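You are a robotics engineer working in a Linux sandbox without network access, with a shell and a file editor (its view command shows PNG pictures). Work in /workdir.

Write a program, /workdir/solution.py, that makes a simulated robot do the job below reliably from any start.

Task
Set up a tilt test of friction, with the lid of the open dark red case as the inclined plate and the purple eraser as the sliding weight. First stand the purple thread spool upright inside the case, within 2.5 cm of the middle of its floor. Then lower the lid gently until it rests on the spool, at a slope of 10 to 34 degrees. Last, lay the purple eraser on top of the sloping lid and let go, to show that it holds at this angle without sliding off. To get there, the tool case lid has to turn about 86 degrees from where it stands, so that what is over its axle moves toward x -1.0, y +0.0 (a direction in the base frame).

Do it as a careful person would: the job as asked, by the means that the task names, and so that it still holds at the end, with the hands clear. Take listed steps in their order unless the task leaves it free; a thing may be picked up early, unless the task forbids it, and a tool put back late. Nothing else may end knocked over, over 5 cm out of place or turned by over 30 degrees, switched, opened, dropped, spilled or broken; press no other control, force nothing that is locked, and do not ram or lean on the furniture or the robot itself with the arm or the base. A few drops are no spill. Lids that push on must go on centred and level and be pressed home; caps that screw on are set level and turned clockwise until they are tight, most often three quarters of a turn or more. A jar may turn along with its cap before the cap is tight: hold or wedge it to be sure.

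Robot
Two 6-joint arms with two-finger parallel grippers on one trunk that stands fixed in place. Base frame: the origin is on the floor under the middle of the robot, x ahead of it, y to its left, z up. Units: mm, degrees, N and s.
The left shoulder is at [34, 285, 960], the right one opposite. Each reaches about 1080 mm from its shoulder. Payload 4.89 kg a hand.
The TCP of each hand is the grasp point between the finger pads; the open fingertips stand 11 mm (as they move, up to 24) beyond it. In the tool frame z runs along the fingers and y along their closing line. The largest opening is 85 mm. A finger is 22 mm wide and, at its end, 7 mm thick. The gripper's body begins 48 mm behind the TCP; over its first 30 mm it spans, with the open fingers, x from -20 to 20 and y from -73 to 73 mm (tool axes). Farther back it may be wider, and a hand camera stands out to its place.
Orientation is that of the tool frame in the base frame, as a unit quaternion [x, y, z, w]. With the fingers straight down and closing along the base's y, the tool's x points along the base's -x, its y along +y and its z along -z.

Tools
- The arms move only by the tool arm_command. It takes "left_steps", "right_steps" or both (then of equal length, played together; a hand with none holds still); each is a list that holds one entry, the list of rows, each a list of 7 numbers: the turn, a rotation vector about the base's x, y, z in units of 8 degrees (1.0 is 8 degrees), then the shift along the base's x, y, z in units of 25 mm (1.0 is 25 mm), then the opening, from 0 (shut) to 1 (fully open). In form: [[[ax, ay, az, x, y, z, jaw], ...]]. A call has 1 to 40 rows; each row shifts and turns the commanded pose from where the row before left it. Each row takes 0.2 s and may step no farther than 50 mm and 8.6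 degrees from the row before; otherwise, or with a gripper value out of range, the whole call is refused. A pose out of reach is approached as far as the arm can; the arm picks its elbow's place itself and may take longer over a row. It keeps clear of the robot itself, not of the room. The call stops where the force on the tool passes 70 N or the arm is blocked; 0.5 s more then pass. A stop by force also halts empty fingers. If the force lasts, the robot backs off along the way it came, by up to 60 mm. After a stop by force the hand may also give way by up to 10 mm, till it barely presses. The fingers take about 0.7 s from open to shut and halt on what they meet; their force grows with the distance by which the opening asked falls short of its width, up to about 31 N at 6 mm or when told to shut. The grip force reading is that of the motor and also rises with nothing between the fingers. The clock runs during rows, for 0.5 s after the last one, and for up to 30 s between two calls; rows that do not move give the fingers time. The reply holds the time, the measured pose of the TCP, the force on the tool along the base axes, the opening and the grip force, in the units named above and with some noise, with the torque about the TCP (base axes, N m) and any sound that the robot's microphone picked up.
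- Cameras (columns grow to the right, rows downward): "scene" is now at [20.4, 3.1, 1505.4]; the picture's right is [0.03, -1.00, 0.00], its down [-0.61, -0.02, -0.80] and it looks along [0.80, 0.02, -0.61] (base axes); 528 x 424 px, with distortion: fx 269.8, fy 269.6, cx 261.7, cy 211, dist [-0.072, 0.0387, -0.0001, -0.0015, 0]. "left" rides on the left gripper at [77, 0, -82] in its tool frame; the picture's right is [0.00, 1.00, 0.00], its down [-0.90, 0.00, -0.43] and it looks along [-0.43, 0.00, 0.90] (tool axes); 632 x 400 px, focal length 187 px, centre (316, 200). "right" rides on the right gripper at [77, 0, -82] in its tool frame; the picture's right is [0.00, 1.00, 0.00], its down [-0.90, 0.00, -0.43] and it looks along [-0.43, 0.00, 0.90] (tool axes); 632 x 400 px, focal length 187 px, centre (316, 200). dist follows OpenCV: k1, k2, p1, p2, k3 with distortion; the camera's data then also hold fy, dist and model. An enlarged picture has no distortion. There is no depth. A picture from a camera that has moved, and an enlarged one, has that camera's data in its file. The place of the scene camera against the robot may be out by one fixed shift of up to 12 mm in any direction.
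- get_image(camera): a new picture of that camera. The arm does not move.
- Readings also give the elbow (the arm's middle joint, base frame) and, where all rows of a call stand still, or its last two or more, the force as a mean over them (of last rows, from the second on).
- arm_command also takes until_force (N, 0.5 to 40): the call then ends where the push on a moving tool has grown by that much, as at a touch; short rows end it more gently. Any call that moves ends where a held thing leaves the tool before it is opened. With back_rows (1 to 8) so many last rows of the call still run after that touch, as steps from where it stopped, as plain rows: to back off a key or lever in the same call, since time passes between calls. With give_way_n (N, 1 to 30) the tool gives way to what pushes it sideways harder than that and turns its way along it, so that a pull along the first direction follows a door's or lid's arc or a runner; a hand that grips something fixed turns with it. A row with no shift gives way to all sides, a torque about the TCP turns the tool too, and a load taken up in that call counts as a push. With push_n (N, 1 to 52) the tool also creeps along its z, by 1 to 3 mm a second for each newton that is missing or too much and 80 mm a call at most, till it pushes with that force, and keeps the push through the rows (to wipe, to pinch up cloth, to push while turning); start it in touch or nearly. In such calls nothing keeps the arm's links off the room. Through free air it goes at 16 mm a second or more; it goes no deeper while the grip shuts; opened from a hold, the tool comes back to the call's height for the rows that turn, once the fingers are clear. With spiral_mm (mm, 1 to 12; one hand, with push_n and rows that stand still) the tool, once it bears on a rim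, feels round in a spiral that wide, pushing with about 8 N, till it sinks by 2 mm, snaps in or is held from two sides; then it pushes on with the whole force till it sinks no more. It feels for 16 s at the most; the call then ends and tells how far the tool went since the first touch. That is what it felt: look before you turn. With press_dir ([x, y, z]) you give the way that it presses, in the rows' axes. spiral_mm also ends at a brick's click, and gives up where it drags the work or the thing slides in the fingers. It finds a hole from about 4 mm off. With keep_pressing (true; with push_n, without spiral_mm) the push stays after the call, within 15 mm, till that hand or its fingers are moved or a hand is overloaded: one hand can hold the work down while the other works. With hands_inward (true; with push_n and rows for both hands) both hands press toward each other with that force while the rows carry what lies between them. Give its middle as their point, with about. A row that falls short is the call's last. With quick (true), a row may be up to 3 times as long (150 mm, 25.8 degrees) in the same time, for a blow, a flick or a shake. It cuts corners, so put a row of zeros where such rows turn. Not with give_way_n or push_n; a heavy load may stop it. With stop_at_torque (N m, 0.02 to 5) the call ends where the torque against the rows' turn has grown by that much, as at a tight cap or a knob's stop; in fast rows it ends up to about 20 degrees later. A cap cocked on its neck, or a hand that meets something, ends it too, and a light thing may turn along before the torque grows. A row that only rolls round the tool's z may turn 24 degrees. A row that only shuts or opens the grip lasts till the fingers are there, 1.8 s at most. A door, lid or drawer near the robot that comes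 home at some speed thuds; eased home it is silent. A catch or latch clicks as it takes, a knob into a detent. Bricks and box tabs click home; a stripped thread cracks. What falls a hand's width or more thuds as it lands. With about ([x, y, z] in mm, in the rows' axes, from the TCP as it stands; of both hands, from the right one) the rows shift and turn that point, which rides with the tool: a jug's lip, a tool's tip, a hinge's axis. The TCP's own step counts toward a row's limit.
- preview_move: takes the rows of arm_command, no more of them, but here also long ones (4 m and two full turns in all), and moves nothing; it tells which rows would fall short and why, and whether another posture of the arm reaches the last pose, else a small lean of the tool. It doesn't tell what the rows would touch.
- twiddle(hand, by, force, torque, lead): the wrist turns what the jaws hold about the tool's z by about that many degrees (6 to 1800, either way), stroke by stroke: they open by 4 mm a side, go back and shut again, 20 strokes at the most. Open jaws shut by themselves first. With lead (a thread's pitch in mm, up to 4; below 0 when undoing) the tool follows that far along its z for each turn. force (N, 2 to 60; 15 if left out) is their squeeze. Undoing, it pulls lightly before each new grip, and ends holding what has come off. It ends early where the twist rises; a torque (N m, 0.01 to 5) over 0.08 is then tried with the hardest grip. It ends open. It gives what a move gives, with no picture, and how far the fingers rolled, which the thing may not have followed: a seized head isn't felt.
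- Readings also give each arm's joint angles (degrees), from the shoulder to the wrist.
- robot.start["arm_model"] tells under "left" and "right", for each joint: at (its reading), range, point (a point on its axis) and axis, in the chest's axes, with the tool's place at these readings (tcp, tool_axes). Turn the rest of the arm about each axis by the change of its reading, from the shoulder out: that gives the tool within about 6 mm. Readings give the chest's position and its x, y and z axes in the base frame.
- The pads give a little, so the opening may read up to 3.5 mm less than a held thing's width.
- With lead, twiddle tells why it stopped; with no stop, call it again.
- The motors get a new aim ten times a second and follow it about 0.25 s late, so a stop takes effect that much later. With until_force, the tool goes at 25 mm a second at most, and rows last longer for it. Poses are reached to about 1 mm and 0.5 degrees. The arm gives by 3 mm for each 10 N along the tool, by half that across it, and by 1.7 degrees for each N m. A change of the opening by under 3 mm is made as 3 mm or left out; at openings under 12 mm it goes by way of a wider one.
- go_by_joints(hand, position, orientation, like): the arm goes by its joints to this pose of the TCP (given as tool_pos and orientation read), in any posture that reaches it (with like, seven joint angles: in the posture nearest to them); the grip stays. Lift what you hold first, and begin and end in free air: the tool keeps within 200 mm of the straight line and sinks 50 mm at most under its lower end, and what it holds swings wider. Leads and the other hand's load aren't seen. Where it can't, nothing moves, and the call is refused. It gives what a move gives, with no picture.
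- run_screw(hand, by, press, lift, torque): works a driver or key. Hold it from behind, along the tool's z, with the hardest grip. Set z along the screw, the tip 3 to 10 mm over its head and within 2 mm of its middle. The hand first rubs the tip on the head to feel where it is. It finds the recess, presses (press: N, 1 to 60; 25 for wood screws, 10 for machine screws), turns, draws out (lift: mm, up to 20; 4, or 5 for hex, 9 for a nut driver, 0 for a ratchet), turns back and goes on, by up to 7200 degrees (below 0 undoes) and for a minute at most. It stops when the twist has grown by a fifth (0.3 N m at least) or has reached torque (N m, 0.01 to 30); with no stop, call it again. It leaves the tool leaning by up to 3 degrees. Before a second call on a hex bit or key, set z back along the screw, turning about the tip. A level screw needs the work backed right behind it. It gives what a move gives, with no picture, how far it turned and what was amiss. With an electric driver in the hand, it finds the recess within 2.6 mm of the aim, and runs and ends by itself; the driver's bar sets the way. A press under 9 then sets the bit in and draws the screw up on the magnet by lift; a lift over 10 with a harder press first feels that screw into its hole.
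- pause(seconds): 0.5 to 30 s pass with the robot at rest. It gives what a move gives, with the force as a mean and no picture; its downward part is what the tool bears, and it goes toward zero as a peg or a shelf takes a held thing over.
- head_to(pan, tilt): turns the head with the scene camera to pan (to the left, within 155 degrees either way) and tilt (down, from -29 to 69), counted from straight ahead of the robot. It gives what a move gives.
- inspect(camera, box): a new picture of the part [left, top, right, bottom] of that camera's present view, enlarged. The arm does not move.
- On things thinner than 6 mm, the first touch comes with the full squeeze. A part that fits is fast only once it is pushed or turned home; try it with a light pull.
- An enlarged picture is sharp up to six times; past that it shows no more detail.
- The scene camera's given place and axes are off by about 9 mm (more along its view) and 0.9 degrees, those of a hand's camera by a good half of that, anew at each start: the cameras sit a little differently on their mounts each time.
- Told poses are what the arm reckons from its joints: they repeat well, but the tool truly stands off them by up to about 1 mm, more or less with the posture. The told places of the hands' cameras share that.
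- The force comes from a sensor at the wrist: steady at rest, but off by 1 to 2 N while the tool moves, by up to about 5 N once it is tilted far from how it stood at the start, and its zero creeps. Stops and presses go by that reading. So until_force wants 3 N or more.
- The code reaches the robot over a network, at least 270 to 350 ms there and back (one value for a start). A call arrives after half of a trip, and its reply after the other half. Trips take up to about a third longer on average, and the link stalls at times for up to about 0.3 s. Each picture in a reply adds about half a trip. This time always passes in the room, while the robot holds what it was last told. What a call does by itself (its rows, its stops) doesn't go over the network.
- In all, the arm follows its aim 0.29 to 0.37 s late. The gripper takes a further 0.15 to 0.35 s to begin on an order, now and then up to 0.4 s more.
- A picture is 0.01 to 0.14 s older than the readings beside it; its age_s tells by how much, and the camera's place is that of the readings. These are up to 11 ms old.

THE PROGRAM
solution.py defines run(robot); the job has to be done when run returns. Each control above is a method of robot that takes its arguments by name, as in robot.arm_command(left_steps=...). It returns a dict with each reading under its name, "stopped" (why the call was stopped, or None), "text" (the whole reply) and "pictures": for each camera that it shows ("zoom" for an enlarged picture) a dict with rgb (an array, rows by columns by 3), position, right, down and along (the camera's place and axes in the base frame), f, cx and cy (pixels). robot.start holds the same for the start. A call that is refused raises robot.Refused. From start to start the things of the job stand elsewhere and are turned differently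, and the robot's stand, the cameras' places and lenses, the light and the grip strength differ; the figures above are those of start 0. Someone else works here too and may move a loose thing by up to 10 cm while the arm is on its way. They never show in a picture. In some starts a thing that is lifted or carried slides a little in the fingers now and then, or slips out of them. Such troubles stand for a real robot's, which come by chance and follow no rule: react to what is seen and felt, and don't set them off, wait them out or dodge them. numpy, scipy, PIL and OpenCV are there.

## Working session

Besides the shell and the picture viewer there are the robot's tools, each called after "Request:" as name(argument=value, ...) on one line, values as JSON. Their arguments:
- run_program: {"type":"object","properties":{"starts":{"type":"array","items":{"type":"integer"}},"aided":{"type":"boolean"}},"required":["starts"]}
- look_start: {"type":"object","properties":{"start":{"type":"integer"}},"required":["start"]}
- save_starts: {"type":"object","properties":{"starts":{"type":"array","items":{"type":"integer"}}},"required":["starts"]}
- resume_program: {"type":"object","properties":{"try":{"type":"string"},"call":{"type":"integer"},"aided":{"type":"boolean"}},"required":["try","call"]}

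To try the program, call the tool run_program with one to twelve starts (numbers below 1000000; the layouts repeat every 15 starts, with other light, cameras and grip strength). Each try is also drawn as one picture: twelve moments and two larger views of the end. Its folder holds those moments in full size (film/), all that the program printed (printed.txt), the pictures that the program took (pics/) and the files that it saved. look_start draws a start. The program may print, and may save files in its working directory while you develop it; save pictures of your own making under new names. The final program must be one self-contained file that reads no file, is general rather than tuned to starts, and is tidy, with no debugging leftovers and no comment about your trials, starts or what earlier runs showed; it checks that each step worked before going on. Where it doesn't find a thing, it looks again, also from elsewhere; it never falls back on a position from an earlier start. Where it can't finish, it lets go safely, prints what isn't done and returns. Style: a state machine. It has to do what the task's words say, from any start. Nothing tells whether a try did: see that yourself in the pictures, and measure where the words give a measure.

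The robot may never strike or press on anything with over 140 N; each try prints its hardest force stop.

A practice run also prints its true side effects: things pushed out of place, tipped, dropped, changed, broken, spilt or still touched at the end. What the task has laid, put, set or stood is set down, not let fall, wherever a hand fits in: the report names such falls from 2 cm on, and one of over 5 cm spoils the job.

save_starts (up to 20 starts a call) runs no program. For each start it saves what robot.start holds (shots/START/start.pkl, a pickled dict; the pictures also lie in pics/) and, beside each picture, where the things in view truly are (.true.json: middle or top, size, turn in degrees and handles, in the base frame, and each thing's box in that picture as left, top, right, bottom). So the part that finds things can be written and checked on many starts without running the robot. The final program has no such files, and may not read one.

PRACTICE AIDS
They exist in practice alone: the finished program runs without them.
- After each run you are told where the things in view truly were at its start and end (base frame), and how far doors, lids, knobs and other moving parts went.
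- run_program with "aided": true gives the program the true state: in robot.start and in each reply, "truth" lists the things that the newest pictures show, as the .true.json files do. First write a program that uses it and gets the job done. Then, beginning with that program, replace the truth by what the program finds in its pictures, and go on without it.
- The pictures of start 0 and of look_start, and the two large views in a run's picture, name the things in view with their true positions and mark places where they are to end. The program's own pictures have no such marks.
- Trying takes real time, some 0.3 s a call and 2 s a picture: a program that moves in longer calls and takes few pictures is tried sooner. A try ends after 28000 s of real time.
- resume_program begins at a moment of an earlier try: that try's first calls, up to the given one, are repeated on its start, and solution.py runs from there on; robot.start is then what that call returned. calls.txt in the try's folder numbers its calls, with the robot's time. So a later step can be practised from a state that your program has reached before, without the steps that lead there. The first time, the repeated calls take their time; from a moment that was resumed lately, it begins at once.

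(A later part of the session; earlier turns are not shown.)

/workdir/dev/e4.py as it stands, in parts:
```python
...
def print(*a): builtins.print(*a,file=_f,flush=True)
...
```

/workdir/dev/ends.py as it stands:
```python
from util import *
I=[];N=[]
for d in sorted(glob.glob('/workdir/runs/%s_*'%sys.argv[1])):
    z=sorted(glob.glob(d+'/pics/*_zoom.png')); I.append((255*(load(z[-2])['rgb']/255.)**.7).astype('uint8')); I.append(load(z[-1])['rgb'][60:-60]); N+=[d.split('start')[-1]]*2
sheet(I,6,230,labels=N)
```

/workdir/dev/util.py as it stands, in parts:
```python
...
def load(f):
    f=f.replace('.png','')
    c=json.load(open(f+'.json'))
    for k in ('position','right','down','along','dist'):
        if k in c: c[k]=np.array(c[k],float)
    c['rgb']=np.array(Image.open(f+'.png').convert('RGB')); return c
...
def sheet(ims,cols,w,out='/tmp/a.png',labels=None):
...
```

View /tmp/a.png

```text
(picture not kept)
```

View /tmp/b.png

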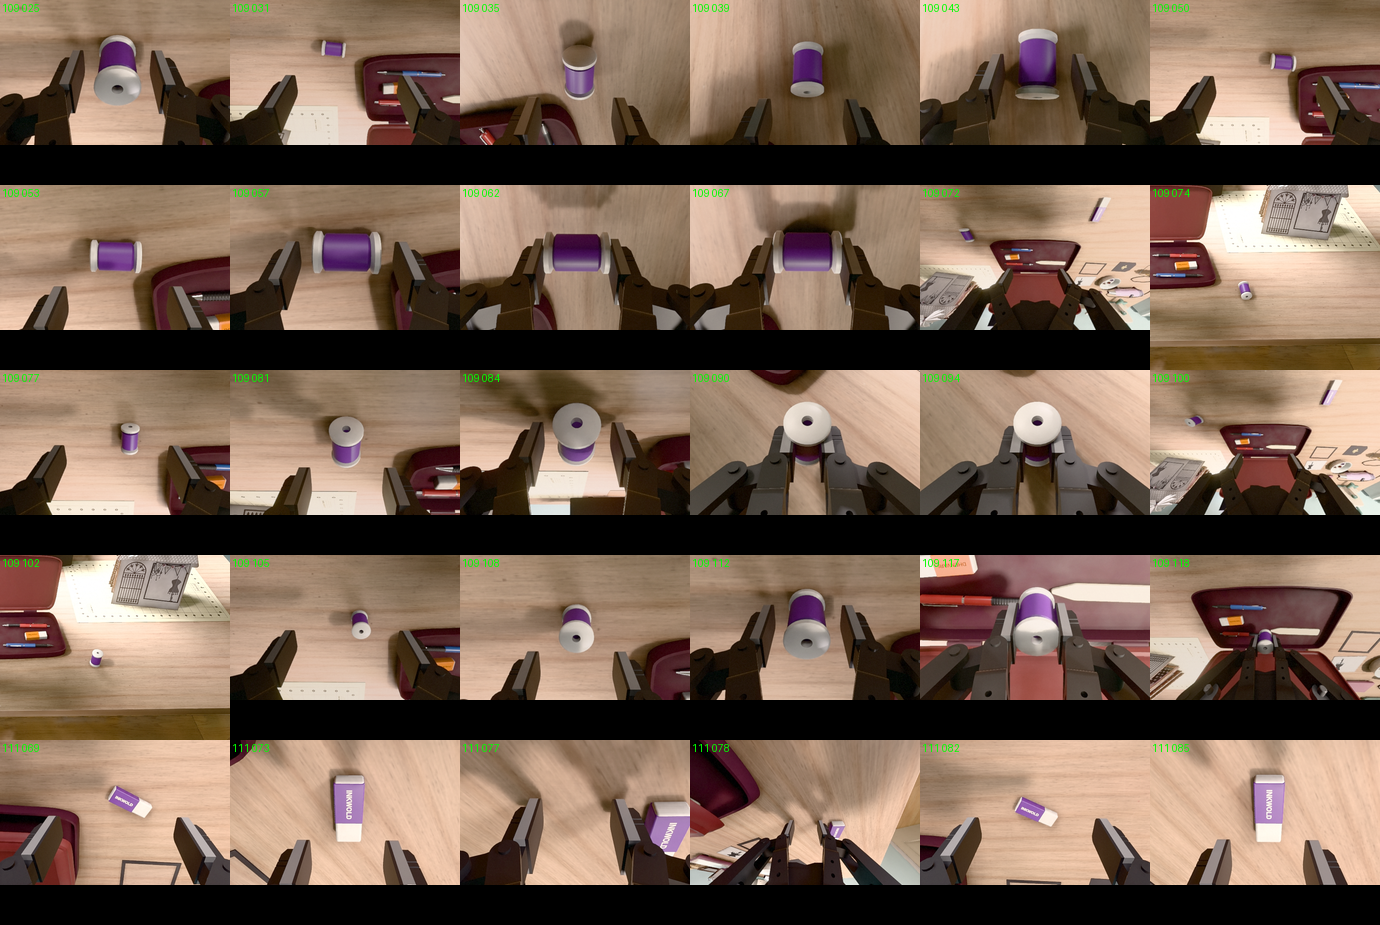

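Request:
run_program(starts=[117,118,119,2041,7306,15873,48212,130559,377104,512348,804467,961225], aided=false)

```text
start 117: the program ran to its end; ended at 143 s after 76 calls; force stops 0; side effects: none; picture: runs/020_start117/film.png
truly, at the start (base frame, mm): thread spool middle [771.0, -288.0, 781.0], turned 58.0 degrees; tool case top [778.0, 0.0, 763.0], turned -90.0 degrees; tool case lid middle [904.0, -1.0, 864.0], turned to 108.0 degrees (shut 0.0, open 108.0); eraser middle [617.0, 186.0, 766.0], turned 2.0 degrees
truly, at the end (base frame, mm): thread spool middle [789.0, -15.0, 784.0], turned 57.0 degrees; tool case top [778.0, 0.0, 763.0], turned -90.0 degrees; tool case lid middle [780.0, -1.0, 811.0], turned to 12.0 degrees (shut 0.0, open 108.0); eraser middle [785.0, -2.0, 819.0], turned 0.0 degrees
truly, parts that move: tool case lid turns from 0 (shut) to 108 (open) degrees: 108 at the start, 11.9 to 108 on the way, 12 at the end; glue gun switch turns from -12 (shut) to 12 (open) degrees: -12 at the start, -12 to -12 on the way, -12 at the end; glue gun trigger turns from 0 (shut) to 20 (open) degrees: -0 at the start, -0 to -0 on the way, -0 at the end; album cover turns from 0 (shut) to 255 (open) degrees: 24.8 at the start, 24.8 to 24.8 on the way, 24.8 at the end; striped album page turns from 0 (shut) to 255 (open) degrees: 9.2 at the start, 9.2 to 9.2 on the way, 9.2 at the end; flowered album page turns from 0 (shut) to 255 (open) degrees: 9.6 at the start, 9.6 to 9.6 on the way, 9.6 at the end; dotted album page turns from 0 (shut) to 255 (open) degrees: 2.8 at the start, 2.8 to 2.8 on the way, 2.8 at the end; desk lamp head turns from 0 (shut) to 50 (open) degrees: 0 at the start, 0 to 0 on the way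, 0 at the end
Done: the eraser holds on the lid at 12 degrees.

start 118: the program ran to its end; ended at 166 s after 85 calls; force stops 0; side effects: none; picture: runs/020_start118/film.png
truly, at the start (base frame, mm): thread spool middle [657.0, -356.0, 781.0], turned 18.0 degrees; tool case top [728.0, -51.0, 763.0], turned -90.0 degrees; tool case lid middle [854.0, -51.0, 864.0], turned to 108.0 degrees (shut 0.0, open 108.0); eraser middle [707.0, 256.0, 766.0], turned 28.0 degrees; pen middle [685.0, -132.0, 768.0], turned -92.0 degrees; eraser middle [723.0, -157.0, 769.0], turned -85.0 degrees
truly, at the end (base frame, mm): thread spool middle [737.0, -65.0, 784.0], turned 17.0 degrees; tool case top [728.0, -51.0, 763.0], turned -90.0 degrees; tool case lid middle [730.0, -51.0, 810.0], turned to 11.6 degrees (shut 0.0, open 108.0); eraser middle [733.0, -50.0, 819.0], turned 0.0 degrees; large tulle bow middle [894.0, -475.0, 956.0], its own corners [[885.0, -533.0, 947.0], [893.0, -463.0, 978.0], [890.0, -446.0, 924.0], [900.0, -422.0, 932.0]], 33% lying open
truly, parts that move: tool case lid turns from 0 (shut) to 108 (open) degrees: 108 at the start, 11.5 to 108 on the way, 11.6 at the end; glue gun switch turns from -12 (shut) to 12 (open) degrees: -12 at the start, -12 to -12 on the way, -12 at the end; glue gun trigger turns from 0 (shut) to 20 (open) degrees: -0 at the start, -0 to -0 on the way, -0 at the end; album cover turns from 0 (shut) to 255 (open) degrees: 24.8 at the start, 24.8 to 24.8 on the way, 24.8 at the end; striped album page turns from 0 (shut) to 255 (open) degrees: 9.2 at the start, 9.2 to 9.2 on the way, 9.2 at the end; flowered album page turns from 0 (shut) to 255 (open) degrees: 9.6 at the start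, 9.6 to 9.6 on the way, 9.6 at the end; dotted album page turns from 0 (shut) to 255 (open) degrees: 2.8 at the start, 2.8 to 2.8 on the way, 2.8 at the end; desk lamp head turns from 0 (shut) to 50 (open) degrees: 0 at the start, 0 to 0 on the way, 0 at the end
Setback: the eraser wasn't caught; next is APPROACH.
Done: the eraser holds on the lid at 12 degrees.

start 119: the program ran to its end; ended at 141 s after 72 calls; force stops 0; side effects: none; picture: runs/020_start119/film.png
truly, at the start (base frame, mm): thread spool middle [666.0, -354.0, 781.0], turned -159.0 degrees; tool case top [728.0, -1.0, 763.0], turned -90.0 degrees; tool case lid middle [854.0, -1.0, 864.0], turned to 108.0 degrees (shut 0.0, open 108.0); eraser middle [559.0, 247.0, 766.0], turned -121.0 degrees
truly, at the end (base frame, mm): thread spool middle [739.0, -15.0, 784.0], turned -159.0 degrees; tool case top [728.0, -1.0, 763.0], turned -90.0 degrees; tool case lid middle [730.0, -1.0, 811.0], turned to 12.0 degrees (shut 0.0, open 108.0); eraser middle [733.0, 0.0, 819.0], turned 180.0 degrees; large tulle bow middle [894.0, -425.0, 956.0], its own corners [[885.0, -483.0, 947.0], [893.0, -413.0, 978.0], [890.0, -396.0, 924.0], [900.0, -372.0, 932.0]], 33% lying open
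truly, parts that move: tool case lid turns from 0 (shut) to 108 (open) degrees: 108 at the start, 11.9 to 108 on the way, 12 at the end; glue gun switch turns from -12 (shut) to 12 (open) degrees: -12 at the start, -12 to -12 on the way, -12 at the end; album cover turns from 0 (shut) to 255 (open) degrees: 24.8 at the start, 24.8 to 24.8 on the way, 24.8 at the end; striped album page turns from 0 (shut) to 255 (open) degrees: 9.2 at the start, 9.2 to 9.2 on the way, 9.2 at the end; flowered album page turns from 0 (shut) to 255 (open) degrees: 9.6 at the start, 9.6 to 9.6 on the way, 9.6 at the end; dotted album page turns from 0 (shut) to 255 (open) degrees: 2.8 at the start, 2.8 to 2.8 on the way, 2.8 at the end; desk lamp head turns from 0 (shut) to 50 (open) degrees: 0 at the start, 0 to 0 on the way, 0 at the end
Done: the eraser holds on the lid at 12 degrees.

start 2041: the program ran to its end; ended at 155 s after 85 calls; force stops 0; side effects: none; picture: runs/020_start2041/film.png
truly, at the start (base frame, mm): thread spool middle [665.0, -245.0, 781.0], turned -86.0 degrees; tool case top [778.0, -1.0, 763.0], turned -90.0 degrees; tool case lid middle [904.0, -1.0, 864.0], turned to 108.0 degrees (shut 0.0, open 108.0); eraser middle [646.0, 260.0, 766.0], turned 115.0 degrees; large tulle bow middle [944.0, -425.0, 956.0], its own corners [[935.0, -483.0, 947.0], [943.0, -413.0, 978.0], [940.0, -396.0, 924.0], [950.0, -372.0, 932.0]], 33% lying open; small tulle bow middle [933.0, -515.0, 969.0], its own corners [[927.0, -491.0, 995.0], [928.0, -511.0, 999.0], [924.0, -536.0, 995.0], [929.0, -480.0, 987.0]], 23% lying open; eraser middle [773.0, -107.0, 769.0], turned -85.0 degrees; pen middle [735.0, -82.0, 768.0], turned -92.0 degrees
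truly, at the end (base frame, mm): thread spool middle [787.0, -16.0, 784.0], turned -85.0 degrees; tool case top [778.0, -1.0, 763.0], turned -90.0 degrees; tool case lid middle [780.0, -1.0, 811.0], turned to 11.8 degrees (shut 0.0, open 108.0); eraser middle [782.0, -2.0, 819.0], turned 180.0 degrees; large tulle bow middle [944.0, -425.0, 956.0], its own corners [[935.0, -483.0, 947.0], [943.0, -413.0, 978.0], [940.0, -396.0, 924.0], [950.0, -372.0, 932.0]], 33% lying open; small tulle bow middle [933.0, -515.0, 969.0], its own corners [[927.0, -491.0, 995.0], [928.0, -511.0, 999.0], [924.0, -536.0, 995.0], [929.0, -480.0, 987.0]], 23% lying open; album cover middle [929.0, -470.0, 860.0], turned to 24.8 degrees (shut 0.0, open 255.0)
truly, parts that move: tool case lid turns from 0 (shut) to 108 (open) degrees: 108 at the start, 11.7 to 108 on the way, 11.8 at the end; album cover turns from 0 (shut) to 255 (open) degrees: 24.8 at the start, 24.8 to 24.8 on the way, 24.8 at the end; glue gun switch turns from -12 (shut) to 12 (open) degrees: -12 at the start, -12 to -12 on the way, -12 at the end; striped album page turns from 0 (shut) to 255 (open) degrees: 9.2 at the start, 9.2 to 9.2 on the way, 9.2 at the end; flowered album page turns from 0 (shut) to 255 (open) degrees: 9.6 at the start, 9.6 to 9.6 on the way, 9.6 at the end; large tulle bow knot turns from 0 (shut) to 188 (open) degrees: 0 at the start, 0 to 0 on the way, 0 at the end; dotted album page turns from 0 (shut) to 255 (open) degrees: 2.8 at the start, 2.8 to 2.8 on the way, 2.8 at the end; desk lamp head turns from 0 (shut) to 50 (open) degrees: 0 at the start, 0 to 0 on the way, 0 at the end
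Setback: the eraser wasn't caught; next is APPROACH.
Done: the eraser holds on the lid at 11 degrees.

start 7306: the program ran to its end; ended at 146 s after 80 calls; force stops 0; side effects: none; picture: runs/020_start7306/film.png
truly, at the start (base frame, mm): thread spool middle [665.0, -245.0, 781.0], turned -86.0 degrees; tool case top [778.0, -1.0, 763.0], turned -90.0 degrees; tool case lid middle [904.0, -1.0, 864.0], turned to 108.0 degrees (shut 0.0, open 108.0); eraser middle [646.0, 260.0, 766.0], turned 115.0 degrees
truly, at the end (base frame, mm): thread spool middle [787.0, -16.0, 784.0], turned -149.0 degrees; tool case top [778.0, -1.0, 763.0], turned -90.0 degrees; tool case lid middle [780.0, -1.0, 811.0], turned to 11.8 degrees (shut 0.0, open 108.0); eraser middle [783.0, 0.0, 819.0], turned 180.0 degrees; large tulle bow middle [944.0, -425.0, 956.0], its own corners [[935.0, -483.0, 947.0], [943.0, -413.0, 978.0], [940.0, -396.0, 924.0], [950.0, -372.0, 932.0]], 33% lying open; small tulle bow middle [933.0, -515.0, 969.0], its own corners [[927.0, -491.0, 995.0], [928.0, -511.0, 999.0], [924.0, -536.0, 995.0], [929.0, -480.0, 987.0]], 23% lying open
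truly, parts that move: tool case lid turns from 0 (shut) to 108 (open) degrees: 108 at the start, 11.6 to 108 on the way, 11.8 at the end; glue gun switch turns from -12 (shut) to 12 (open) degrees: -12 at the start, -12 to -12 on the way, -12 at the end; album cover turns from 0 (shut) to 255 (open) degrees: 24.8 at the start, 24.8 to 24.8 on the way, 24.8 at the end; striped album page turns from 0 (shut) to 255 (open) degrees: 9.2 at the start, 9.2 to 9.2 on the way, 9.2 at the end; flowered album page turns from 0 (shut) to 255 (open) degrees: 9.6 at the start, 9.6 to 9.6 on the way, 9.6 at the end; large tulle bow knot turns from 0 (shut) to 188 (open) degrees: 0 at the start, 0 to 0 on the way, 0 at the end; dotted album page turns from 0 (shut) to 255 (open) degrees: 2.8 at the start, 2.8 to 2.8 on the way, 2.8 at the end; desk lamp head turns from 0 (shut) to 50 (open) degrees: 0 at the start, 0 to 0 on the way, 0 at the end
Done: the eraser holds on the lid at 12 degrees.

start 15873: the program ran to its end; ended at 148 s after 76 calls; force stops 0; side effects: none; picture: runs/020_start15873/film.png
truly, at the start (base frame, mm): thread spool middle [603.0, -320.0, 781.0], turned -98.0 degrees; tool case top [778.0, -51.0, 763.0], turned -90.0 degrees; tool case lid middle [904.0, -51.0, 864.0], turned to 108.0 degrees (shut 0.0, open 108.0); eraser middle [585.0, 208.0, 766.0], turned -63.0 degrees
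truly, at the end (base frame, mm): thread spool middle [788.0, -66.0, 784.0], turned -98.0 degrees; tool case top [778.0, -51.0, 763.0], turned -90.0 degrees; tool case lid middle [780.0, -51.0, 811.0], turned to 11.8 degrees (shut 0.0, open 108.0); eraser middle [786.0, -49.0, 818.0], turned 1.0 degrees
truly, parts that move: tool case lid turns from 0 (shut) to 108 (open) degrees: 108 at the start, 11.8 to 108 on the way, 11.8 at the end; glue gun switch turns from -12 (shut) to 12 (open) degrees: -12 at the start, -12 to -12 on the way, -12 at the end; album cover turns from 0 (shut) to 255 (open) degrees: 24.8 at the start, 24.8 to 24.8 on the way, 24.8 at the end; striped album page turns from 0 (shut) to 255 (open) degrees: 9.2 at the start, 9.2 to 9.2 on the way, 9.2 at the end; flowered album page turns from 0 (shut) to 255 (open) degrees: 9.6 at the start, 9.6 to 9.6 on the way, 9.6 at the end; dotted album page turns from 0 (shut) to 255 (open) degrees: 2.8 at the start, 2.8 to 2.8 on the way, 2.8 at the end; desk lamp head turns from 0 (shut) to 50 (open) degrees: 0 at the start, 0 to 0 on the way, 0 at the end
Done: the eraser holds on the lid at 12 degrees.

start 48212: the program ran to its end; ended at 148 s after 76 calls; force stops 0; side effects: none; picture: runs/020_start48212/film.png
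truly, at the start (base frame, mm): thread spool middle [646.0, -266.0, 781.0], turned 34.0 degrees; tool case top [778.0, -1.0, 763.0], turned -90.0 degrees; tool case lid middle [904.0, -1.0, 864.0], turned to 108.0 degrees (shut 0.0, open 108.0); eraser middle [731.0, 287.0, 766.0], turned -11.0 degrees; large tulle bow middle [944.0, -425.0, 956.0], its own corners [[935.0, -483.0, 947.0], [943.0, -413.0, 978.0], [940.0, -396.0, 924.0], [950.0, -372.0, 932.0]], 33% lying open; small tulle bow middle [933.0, -515.0, 969.0], its own corners [[927.0, -491.0, 995.0], [928.0, -511.0, 999.0], [924.0, -536.0, 995.0], [929.0, -480.0, 987.0]], 23% lying open; eraser middle [773.0, -107.0, 769.0], turned -85.0 degrees; pen middle [735.0, -82.0, 768.0], turned -92.0 degrees; window frame middle [854.0, 305.0, 761.0], turned -93.0 degrees; album cover middle [929.0, -470.0, 860.0], turned to 24.8 degrees (shut 0.0, open 255.0); powdered tag middle [838.0, 465.0, 761.0], turned -4.0 degrees; pen middle [818.0, -82.0, 768.0], turned 88.0 degrees
truly, at the end (base frame, mm): thread spool middle [788.0, -15.0, 784.0], turned 34.0 degrees; tool case top [778.0, -1.0, 763.0], turned -90.0 degrees; tool case lid middle [780.0, -1.0, 811.0], turned to 11.8 degrees (shut 0.0, open 108.0); eraser middle [783.0, 1.0, 819.0], turned 0.0 degrees; large tulle bow middle [944.0, -425.0, 956.0], its own corners [[935.0, -483.0, 947.0], [943.0, -413.0, 978.0], [940.0, -396.0, 924.0], [950.0, -372.0, 932.0]], 33% lying open; small tulle bow middle [933.0, -515.0, 969.0], its own corners [[927.0, -491.0, 995.0], [928.0, -511.0, 999.0], [924.0, -536.0, 995.0], [929.0, -480.0, 987.0]], 23% lying open; album cover middle [929.0, -470.0, 860.0], turned to 24.8 degrees (shut 0.0, open 255.0);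 window frame middle [854.0, 305.0, 761.0], turned -93.0 degrees; powdered tag middle [838.0, 465.0, 761.0], turned -4.0 degrees; eraser middle [773.0, -107.0, 769.0], turned -85.0 degrees; striped album page middle [960.0, -471.0, 847.0], turned to 9.2 degrees (shut 0.0, open 255.0); pen middle [735.0, -82.0, 768.0], turned -92.0 degrees; flowered album page middle [965.0, -475.0, 850.0], turned to 9.6 degrees (shut 0.0, open 255.0)
truly, parts that move: tool case lid turns from 0 (shut) to 108 (open) degrees: 108 at the start, 11.8 to 108 on the way, 11.8 at the end; album cover turns from 0 (shut) to 255 (open) degrees: 24.8 at the start, 24.8 to 24.8 on the way, 24.8 at the end; striped album page turns from 0 (shut) to 255 (open) degrees: 9.2 at the start, 9.2 to 9.2 on the way, 9.2 at the end; flowered album page turns from 0 (shut) to 255 (open) degrees: 9.6 at the start, 9.6 to 9.6 on the way, 9.6 at the end; glue gun switch turns from -12 (shut) to 12 (open) degrees: -12 at the start, -12 to -12 on the way, -12 at the end; dotted album page turns from 0 (shut) to 255 (open) degrees: 2.8 at the start, 2.8 to 2.8 on the way, 2.8 at the end; desk lamp head turns from 0 (shut) to 50 (open) degrees: 0 at the start, 0 to 0 on the way, 0 at the end
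Done: the eraser holds on the lid at 12 degrees.

start 130559: the program ran to its end; ended at 143 s after 72 calls; force stops 0; side effects: none; picture: runs/020_start130559/film.png
truly, at the start (base frame, mm): thread spool middle [666.0, -354.0, 781.0], turned -159.0 degrees; tool case top [728.0, 0.0, 763.0], turned -90.0 degrees; tool case lid middle [854.0, -1.0, 864.0], turned to 108.0 degrees (shut 0.0, open 108.0); eraser middle [559.0, 247.0, 766.0], turned -121.0 degrees
truly, at the end (base frame, mm): thread spool middle [739.0, -15.0, 784.0], turned -160.0 degrees; tool case top [728.0, 0.0, 763.0], turned -90.0 degrees; tool case lid middle [730.0, -1.0, 811.0], turned to 12.0 degrees (shut 0.0, open 108.0); eraser middle [736.0, -1.0, 819.0], turned -180.0 degrees
truly, parts that move: tool case lid turns from 0 (shut) to 108 (open) degrees: 108 at the start, 12 to 108 on the way, 12 at the end; glue gun switch turns from -12 (shut) to 12 (open) degrees: -12 at the start, -12 to -12 on the way, -12 at the end; album cover turns from 0 (shut) to 255 (open) degrees: 24.8 at the start, 24.8 to 24.8 on the way, 24.8 at the end; striped album page turns from 0 (shut) to 255 (open) degrees: 9.2 at the start, 9.2 to 9.2 on the way, 9.2 at the end; flowered album page turns from 0 (shut) to 255 (open) degrees: 9.6 at the start, 9.6 to 9.6 on the way, 9.6 at the end; dotted album page turns from 0 (shut) to 255 (open) degrees: 2.8 at the start, 2.8 to 2.8 on the way, 2.8 at the end; desk lamp head turns from 0 (shut) to 50 (open) degrees: 0 at the start, 0 to 0 on the way, 0 at the end
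Done: the eraser holds on the lid at 12 degrees.

start 377104: the program ran to its end; ended at 142 s after 76 calls; force stops 0; side effects: none; picture: runs/020_start377104/film.png
truly, at the start (base frame, mm): thread spool middle [622.0, -254.0, 781.0], turned -179.0 degrees; tool case top [728.0, -1.0, 763.0], turned -90.0 degrees; tool case lid middle [854.0, -1.0, 864.0], turned to 108.0 degrees (shut 0.0, open 108.0); eraser middle [545.0, 201.0, 766.0], turned 176.0 degrees; large tulle bow middle [894.0, -425.0, 956.0], its own corners [[885.0, -483.0, 947.0], [893.0, -413.0, 978.0], [890.0, -396.0, 924.0], [900.0, -372.0, 932.0]], 33% lying open; small tulle bow middle [883.0, -515.0, 969.0], its own corners [[877.0, -491.0, 995.0], [878.0, -511.0, 999.0], [874.0, -536.0, 995.0], [879.0, -480.0, 987.0]], 23% lying open; bone folder middle [758.0, 76.0, 766.0], turned -92.0 degrees; tool case middle [730.0, 0.0, 773.0], turned -90.0 degrees
truly, at the end (base frame, mm): thread spool middle [736.0, -14.0, 784.0], turned -177.0 degrees; tool case top [728.0, -1.0, 763.0], turned -90.0 degrees; tool case lid middle [730.0, -1.0, 810.0], turned to 11.6 degrees (shut 0.0, open 108.0); eraser middle [736.0, -1.0, 818.0], turned -179.0 degrees; large tulle bow middle [894.0, -425.0, 956.0], its own corners [[885.0, -483.0, 947.0], [893.0, -413.0, 978.0], [890.0, -396.0, 924.0], [900.0, -372.0, 932.0]], 33% lying open; small tulle bow middle [883.0, -515.0, 969.0], its own corners [[877.0, -491.0, 995.0], [878.0, -511.0, 999.0], [874.0, -536.0, 995.0], [879.0, -480.0, 987.0]], 23% lying open
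truly, parts that move: tool case lid turns from 0 (shut) to 108 (open) degrees: 108 at the start, 11.6 to 108 on the way, 11.6 at the end; glue gun switch turns from -12 (shut) to 12 (open) degrees: -12 at the start, -12 to -12 on the way, -12 at the end; glue gun trigger turns from 0 (shut) to 20 (open) degrees: -0 at the start, -0 to -0 on the way, -0 at the end; album cover turns from 0 (shut) to 255 (open) degrees: 24.8 at the start, 24.8 to 24.8 on the way, 24.8 at the end; striped album page turns from 0 (shut) to 255 (open) degrees: 9.2 at the start, 9.2 to 9.2 on the way, 9.2 at the end; flowered album page turns from 0 (shut) to 255 (open) degrees: 9.6 at the start, 9.6 to 9.6 on the way, 9.6 at the end; large tulle bow knot turns from 0 (shut) to 188 (open) degrees: 0 at the start, 0 to 0 on the way, 0 at the end; dotted album page turns from 0 (shut) to 255 (open) degrees: 2.8 at the start, 2.8 to 2.8 on the way, 2.8 at the end
Done: the eraser holds on the lid at 11 degrees.

start 512348: the program ran to its end; ended at 148 s after 80 calls; force stops 0; side effects: none; picture: runs/020_start512348/film.png
truly, at the start (base frame, mm): thread spool middle [651.0, -352.0, 781.0], turned -173.0 degrees; tool case top [778.0, -1.0, 763.0], turned -90.0 degrees; tool case lid middle [904.0, -1.0, 864.0], turned to 108.0 degrees (shut 0.0, open 108.0); eraser middle [665.0, 279.0, 766.0], turned -77.0 degrees; bone folder middle [808.0, 76.0, 766.0], turned -92.0 degrees
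truly, at the end (base frame, mm): thread spool middle [786.0, -16.0, 784.0], turned -171.0 degrees; tool case top [778.0, -1.0, 763.0], turned -90.0 degrees; tool case lid middle [780.0, -1.0, 810.0], turned to 11.6 degrees (shut 0.0, open 108.0); eraser middle [784.0, 1.0, 818.0], turned 0.0 degrees
truly, parts that move: tool case lid turns from 0 (shut) to 108 (open) degrees: 108 at the start, 11.5 to 108 on the way, 11.6 at the end; glue gun switch turns from -12 (shut) to 12 (open) degrees: -12 at the start, -12 to -12 on the way, -12 at the end; glue gun trigger turns from 0 (shut) to 20 (open) degrees: -0 at the start, -0 to -0 on the way, -0 at the end; album cover turns from 0 (shut) to 255 (open) degrees: 24.8 at the start, 24.8 to 24.8 on the way, 24.8 at the end; striped album page turns from 0 (shut) to 255 (open) degrees: 9.2 at the start, 9.2 to 9.2 on the way, 9.2 at the end; flowered album page turns from 0 (shut) to 255 (open) degrees: 9.6 at the start, 9.6 to 9.6 on the way, 9.6 at the end; dotted album page turns from 0 (shut) to 255 (open) degrees: 2.8 at the start, 2.8 to 2.8 on the way, 2.8 at the end; desk lamp head turns from 0 (shut) to 50 (open) degrees: 0 at the start, 0 to 0 on the way, 0 at the end
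Done: the eraser holds on the lid at 12 degrees.

start 804467: the program ran to its end; ended at 142 s after 76 calls; force stops 0; side effects: none; picture: runs/020_start804467/film.png
truly, at the start (base frame, mm): thread spool middle [646.0, -266.0, 781.0], turned 34.0 degrees; tool case top [778.0, -1.0, 763.0], turned -90.0 degrees; tool case lid middle [904.0, -1.0, 864.0], turned to 108.0 degrees (shut 0.0, open 108.0); eraser middle [731.0, 287.0, 766.0], turned -11.0 degrees; large tulle bow middle [944.0, -425.0, 956.0], its own corners [[935.0, -483.0, 947.0], [943.0, -413.0, 978.0], [940.0, -396.0, 924.0], [950.0, -372.0, 932.0]], 33% lying open; eraser middle [773.0, -107.0, 769.0], turned -85.0 degrees; pen middle [735.0, -82.0, 768.0], turned -92.0 degrees; small tulle bow middle [933.0, -515.0, 969.0], its own corners [[927.0, -491.0, 995.0], [928.0, -511.0, 999.0], [924.0, -536.0, 995.0], [929.0, -480.0, 987.0]], 23% lying open; pen middle [818.0, -82.0, 768.0], turned 88.0 degrees
truly, at the end (base frame, mm): thread spool middle [786.0, -15.0, 784.0], turned 34.0 degrees; tool case top [778.0, -1.0, 763.0], turned -90.0 degrees; tool case lid middle [780.0, -1.0, 810.0], turned to 11.6 degrees (shut 0.0, open 108.0); eraser middle [784.0, 1.0, 818.0], turned 0.0 degrees; large tulle bow middle [944.0, -425.0, 956.0], its own corners [[935.0, -483.0, 947.0], [943.0, -413.0, 978.0], [940.0, -396.0, 924.0], [950.0, -372.0, 932.0]], 33% lying open; small tulle bow middle [933.0, -515.0, 969.0], its own corners [[927.0, -491.0, 995.0], [928.0, -511.0, 999.0], [924.0, -536.0, 995.0], [929.0, -480.0, 987.0]], 23% lying open; album cover middle [929.0, -470.0, 860.0], turned to 24.8 degrees (shut 0.0, open 255.0); eraser middle [773.0,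 -107.0, 769.0], turned -85.0 degrees
truly, parts that move: tool case lid turns from 0 (shut) to 108 (open) degrees: 108 at the start, 11.5 to 108 on the way, 11.6 at the end; album cover turns from 0 (shut) to 255 (open) degrees: 24.8 at the start, 24.8 to 24.8 on the way, 24.8 at the end; glue gun switch turns from -12 (shut) to 12 (open) degrees: -12 at the start, -12 to -12 on the way, -12 at the end; striped album page turns from 0 (shut) to 255 (open) degrees: 9.2 at the start, 9.2 to 9.2 on the way, 9.2 at the end; flowered album page turns from 0 (shut) to 255 (open) degrees: 9.6 at the start, 9.6 to 9.6 on the way, 9.6 at the end; dotted album page turns from 0 (shut) to 255 (open) degrees: 2.8 at the start, 2.8 to 2.8 on the way, 2.8 at the end; desk lamp head turns from 0 (shut) to 50 (open) degrees: 0 at the start, 0 to 0 on the way, 0 at the end
Done: the eraser holds on the lid at 12 degrees.

start 961225: the program ran to its end; ended at 138 s after 76 calls; force stops 0; side effects: none; picture: runs/020_start961225/film.png
truly, at the start (base frame, mm): thread spool middle [689.0, -265.0, 781.0], turned 82.0 degrees; tool case top [828.0, -1.0, 763.0], turned -90.0 degrees; tool case lid middle [954.0, -1.0, 864.0], turned to 108.0 degrees (shut 0.0, open 108.0); eraser middle [681.0, 162.0, 766.0], turned -127.0 degrees
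truly, at the end (base frame, mm): thread spool middle [838.0, -16.0, 784.0], turned 80.0 degrees; tool case top [828.0, -1.0, 763.0], turned -90.0 degrees; tool case lid middle [830.0, -1.0, 811.0], turned to 11.9 degrees (shut 0.0, open 108.0); eraser middle [833.0, -1.0, 819.0], turned 180.0 degrees; large tulle bow middle [994.0, -425.0, 956.0], its own corners [[985.0, -483.0, 947.0], [993.0, -413.0, 978.0], [990.0, -396.0, 924.0], [1000.0, -372.0, 932.0]], 33% lying open
truly, parts that move: tool case lid turns from 0 (shut) to 108 (open) degrees: 108 at the start, 11.9 to 108 on the way, 11.9 at the end; glue gun switch turns from -12 (shut) to 12 (open) degrees: -12 at the start, -12 to -12 on the way, -12 at the end; glue gun trigger turns from 0 (shut) to 20 (open) degrees: -0 at the start, -0 to -0 on the way, -0 at the end; album cover turns from 0 (shut) to 255 (open) degrees: 24.8 at the start, 24.8 to 24.8 on the way, 24.8 at the end; striped album page turns from 0 (shut) to 255 (open) degrees: 9.2 at the start, 9.2 to 9.2 on the way, 9.2 at the end; flowered album page turns from 0 (shut) to 255 (open) degrees: 9.6 at the start, 9.6 to 9.6 on the way, 9.6 at the end; dotted album page turns from 0 (shut) to 255 (open) degrees: 2.8 at the start, 2.8 to 2.8 on the way, 2.8 at the end; desk lamp head turns from 0 (shut) to 50 (open) degrees: 0 at the start, 0 to 0 on the way, 0 at the end
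Done: the eraser holds on the lid at 12 degrees.
```

```bash
cd /workdir/dev; cmp solution_v2.txt ../solution.py && echo same; python ends.py 020; ls /workdir/runs | tail -30; cat util.py | head -60
```

```text
same
017_start47
018_start41
018_start48
018_start49
018_start50
018_start51
019_start105
019_start106
019_start107
019_start108
019_start109
019_start110
019_start111
019_start112
019_start113
019_start114
019_start115
019_start116
020_start117
020_start118
020_start119
020_start130559
020_start15873
020_start2041
020_start377104
020_start48212
020_start512348
020_start7306
020_start804467
020_start961225
import sys,json,numpy as np,cv2
sys.path.insert(0,'/workdir/dev')
from lib import proj
from PIL import Image
def load(f):
    f=f.replace('.png','')
    c=json.load(open(f+'.json'))
    for k in ('position','right','down','along','dist'):
        if k in c: c[k]=np.array(c[k],float)
    c['rgb']=np.array(Image.open(f+'.png').convert('RGB')); return c
def rect(c,O,U,V,ur,vr,s=3,grid=20):
    us=np.arange(ur[0],ur[1],1/s);vs=np.arange(vr[0],vr[1],1/s)
    uu,vv=np.meshgrid(us,vs)
    P=np.array(O)+uu.reshape(-1,1)*np.array(U)+vv.reshape(-1,1)*np.array(V)
    p=proj(c,P).astype(np.float32).reshape(*uu.shape,2)
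    im=cv2.remap(c['rgb'],p[...,0],p[...,1],cv2.INTER_CUBIC)
    im=(255*(im/255.)**.6).astype(np.uint8)
    if grid:
        for u in range(-400,400,grid):
            for v in range(-400,400,grid):
                cv2.circle(im,(int((u-ur[0])*s),int((v-vr[0])*s)),3 if u%100==0 and v%100==0 else 1,(0,255,0),-1)
    return im
import pickle,glob
from PIL import ImageDraw
def logs(pat='007*'):
    return {d.split('/')[-2]:pickle.load(open(d,'rb')) for d in sorted(glob.glob(f'/workdir/runs/{pat}/log.pkl'))}
def sheet(ims,cols,w,out='/tmp/a.png',labels=None):
    ims=[Image.fromarray(i).convert('RGB') for i in ims]
    ims=[i.resize((w,int(i.height*w/i.width)),Image.LANCZOS) for i in ims]
    H=max(i.height for i in ims)
    M=Image.new('RGB',(w*cols,H*((len(ims)+cols-1)//cols)))
    for k,i in enumerate(ims):
        if labels: ImageDraw.Draw(i).text((2,2),str(labels[k]),fill=(0,255,0))
        M.paste(i,((k%cols)*w,(k//cols)*H))
    M.save(out)
```

View /tmp/a.png

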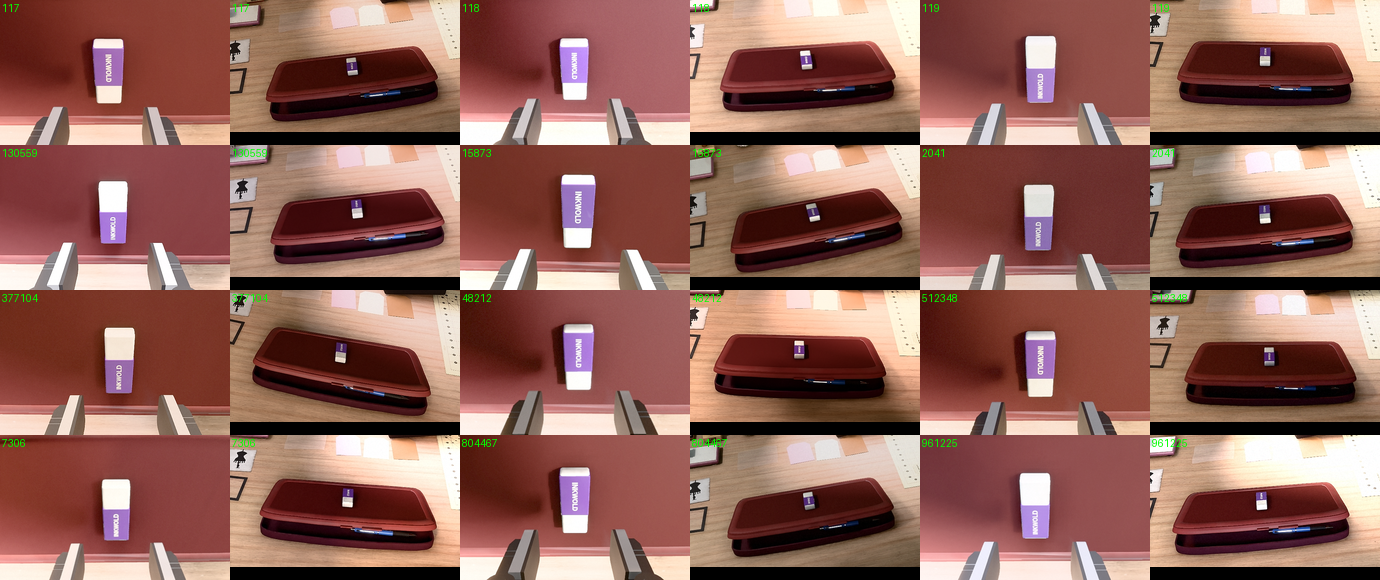

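```bash
cd /workdir/runs; for s in 118 2041; do echo == $s; cat 020_start$s/printed.txt; ls 020_start$s/pics | grep zoom.png | tr '\n' ' '; echo; done
```

```text
== 118
Setback: the eraser wasn't caught; next is APPROACH.
Done: the eraser holds on the lid at 12 degrees.
004_zoom.png 006_zoom.png 010_zoom.png 013_zoom.png 015_zoom.png 018_zoom.png 022_zoom.png 026_zoom.png 031_zoom.png 032_zoom.png 037_zoom.png 040_zoom.png 044_zoom.png 046_zoom.png 049_zoom.png 050_zoom.png 064_zoom.png 066_zoom.png 068_zoom.png 070_zoom.png 074_zoom.png 078_zoom.png 081_zoom.png 085_zoom.png 089_zoom.png 094_zoom.png 095_zoom.png 099_zoom.png 103_zoom.png 105_zoom.png 108_zoom.png 
== 2041
Setback: the eraser wasn't caught; next is APPROACH.
Done: the eraser holds on the lid at 11 degrees.
004_zoom.png 006_zoom.png 010_zoom.png 013_zoom.png 015_zoom.png 018_zoom.png 021_zoom.png 025_zoom.png 030_zoom.png 031_zoom.png 036_zoom.png 039_zoom.png 043_zoom.png 044_zoom.png 047_zoom.png 048_zoom.png 061_zoom.png 063_zoom.png 065_zoom.png 067_zoom.png 071_zoom.png 075_zoom.png 079_zoom.png 082_zoom.png 086_zoom.png 091_zoom.png 092_zoom.png 096_zoom.png 100_zoom.png 102_zoom.png 105_zoom.png 
```

```bash
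cd /workdir/dev; python -c "
from util import *
ims=[];lab=[]
for s in ('118','2041'):
    fs=sorted(glob.glob(f'/workdir/runs/020_start{s}/pics/*zoom.png'))[19:25]
    for f in fs:
        c=load(f); ims.append(c['rgb']); lab.append(s+' '+f.split('/')[-1][:3]); print(lab[-1],np.round(c['position']),np.round(c['along'],2),round(c['f']),round(c['cx']),round(c['cy']))
sheet(ims,6,260,labels=lab)
"; sed -n '68,84p' ../runs/020_start118/calls.txt | cut -c1-160
```

```text
118 070 [592. 258. 964.] [ 0.43 -0.   -0.9 ] 424 317 141
118 074 [608. 204. 909.] [ 0.55  0.29 -0.78] 602 319 206
118 078 [622. 210. 850.] [ 0.55  0.29 -0.78] 557 316 99
118 081 [503. 248. 963.] [ 0.43 -0.   -0.91] 424 318 139
118 085 [547. 201. 909.] [ 0.5   0.37 -0.78] 602 319 208
118 089 [560. 209. 850.] [ 0.51  0.37 -0.78] 562 319 99
2041 067 [504. 264. 963.] [ 0.43 -0.   -0.9 ] 426 315 140
2041 071 [597. 360. 909.] [ 0.27 -0.56 -0.78] 602 314 206
2041 075 [604. 348. 850.] [ 0.27 -0.56 -0.78] 562 310 87
2041 079 [448. 283. 963.] [ 0.43  0.01 -0.9 ] 424 317 139
2041 082 [527. 383. 909.] [ 0.28 -0.56 -0.78] 605 311 205
2041 086 [536. 370. 850.] [ 0.28 -0.55 -0.78] 562 319 90
68 135.5 s arm_command
69 135.9 s inspect
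70 138.3 s arm_command
71 138.7 s preview_move
72 145.2 s arm_command
73 145.6 s inspect
74 146.1 s inspect
75 146.8 s preview_move
76 148.6 s arm_command
77 151.4 s arm_command
78 151.8 s inspect
79 153.8 s arm_command
80 155.7 s arm_command
81 156.1 s inspect
82 159.2 s pause
83 159.7 s inspect
84 165.3 s arm_command
```

View /tmp/a.png

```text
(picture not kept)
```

```bash
cd /workdir; cmp dev/solution_v2.txt solution.py && echo unchanged; python -c "import ast;ast.parse(open('solution.py').read());print('parses')"; grep -nE "truth|pickle|[^_a-z.]open\(|imwrite|\.save\(" solution.py; grep -nE "^(import|from) |^def run" solution.py; cat runs/019_*/printed.txt runs/020_*/printed.txt | sort | uniq -c
```

```text
unchanged
parses
6:import itertools
7:from collections import Counter
8:from dataclasses import dataclass, replace
9:from enum import Enum, auto
11:import cv2
12:import numpy as np
13:from scipy.ndimage import map_coordinates, maximum_filter1d
14:from scipy.optimize import least_squares, minimize
15:from scipy.spatial.transform import Rotation
1240:def run(robot):
      4 Done: the eraser holds on the lid at 11 degrees.
     20 Done: the eraser holds on the lid at 12 degrees.
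      1 Setback: the eraser slipped out of the fingers; next is APPROACH.
      3 Setback: the eraser wasn't caught; next is APPROACH.
      2 Setback: the spool slipped out of the fingers; next is APPROACH.
```

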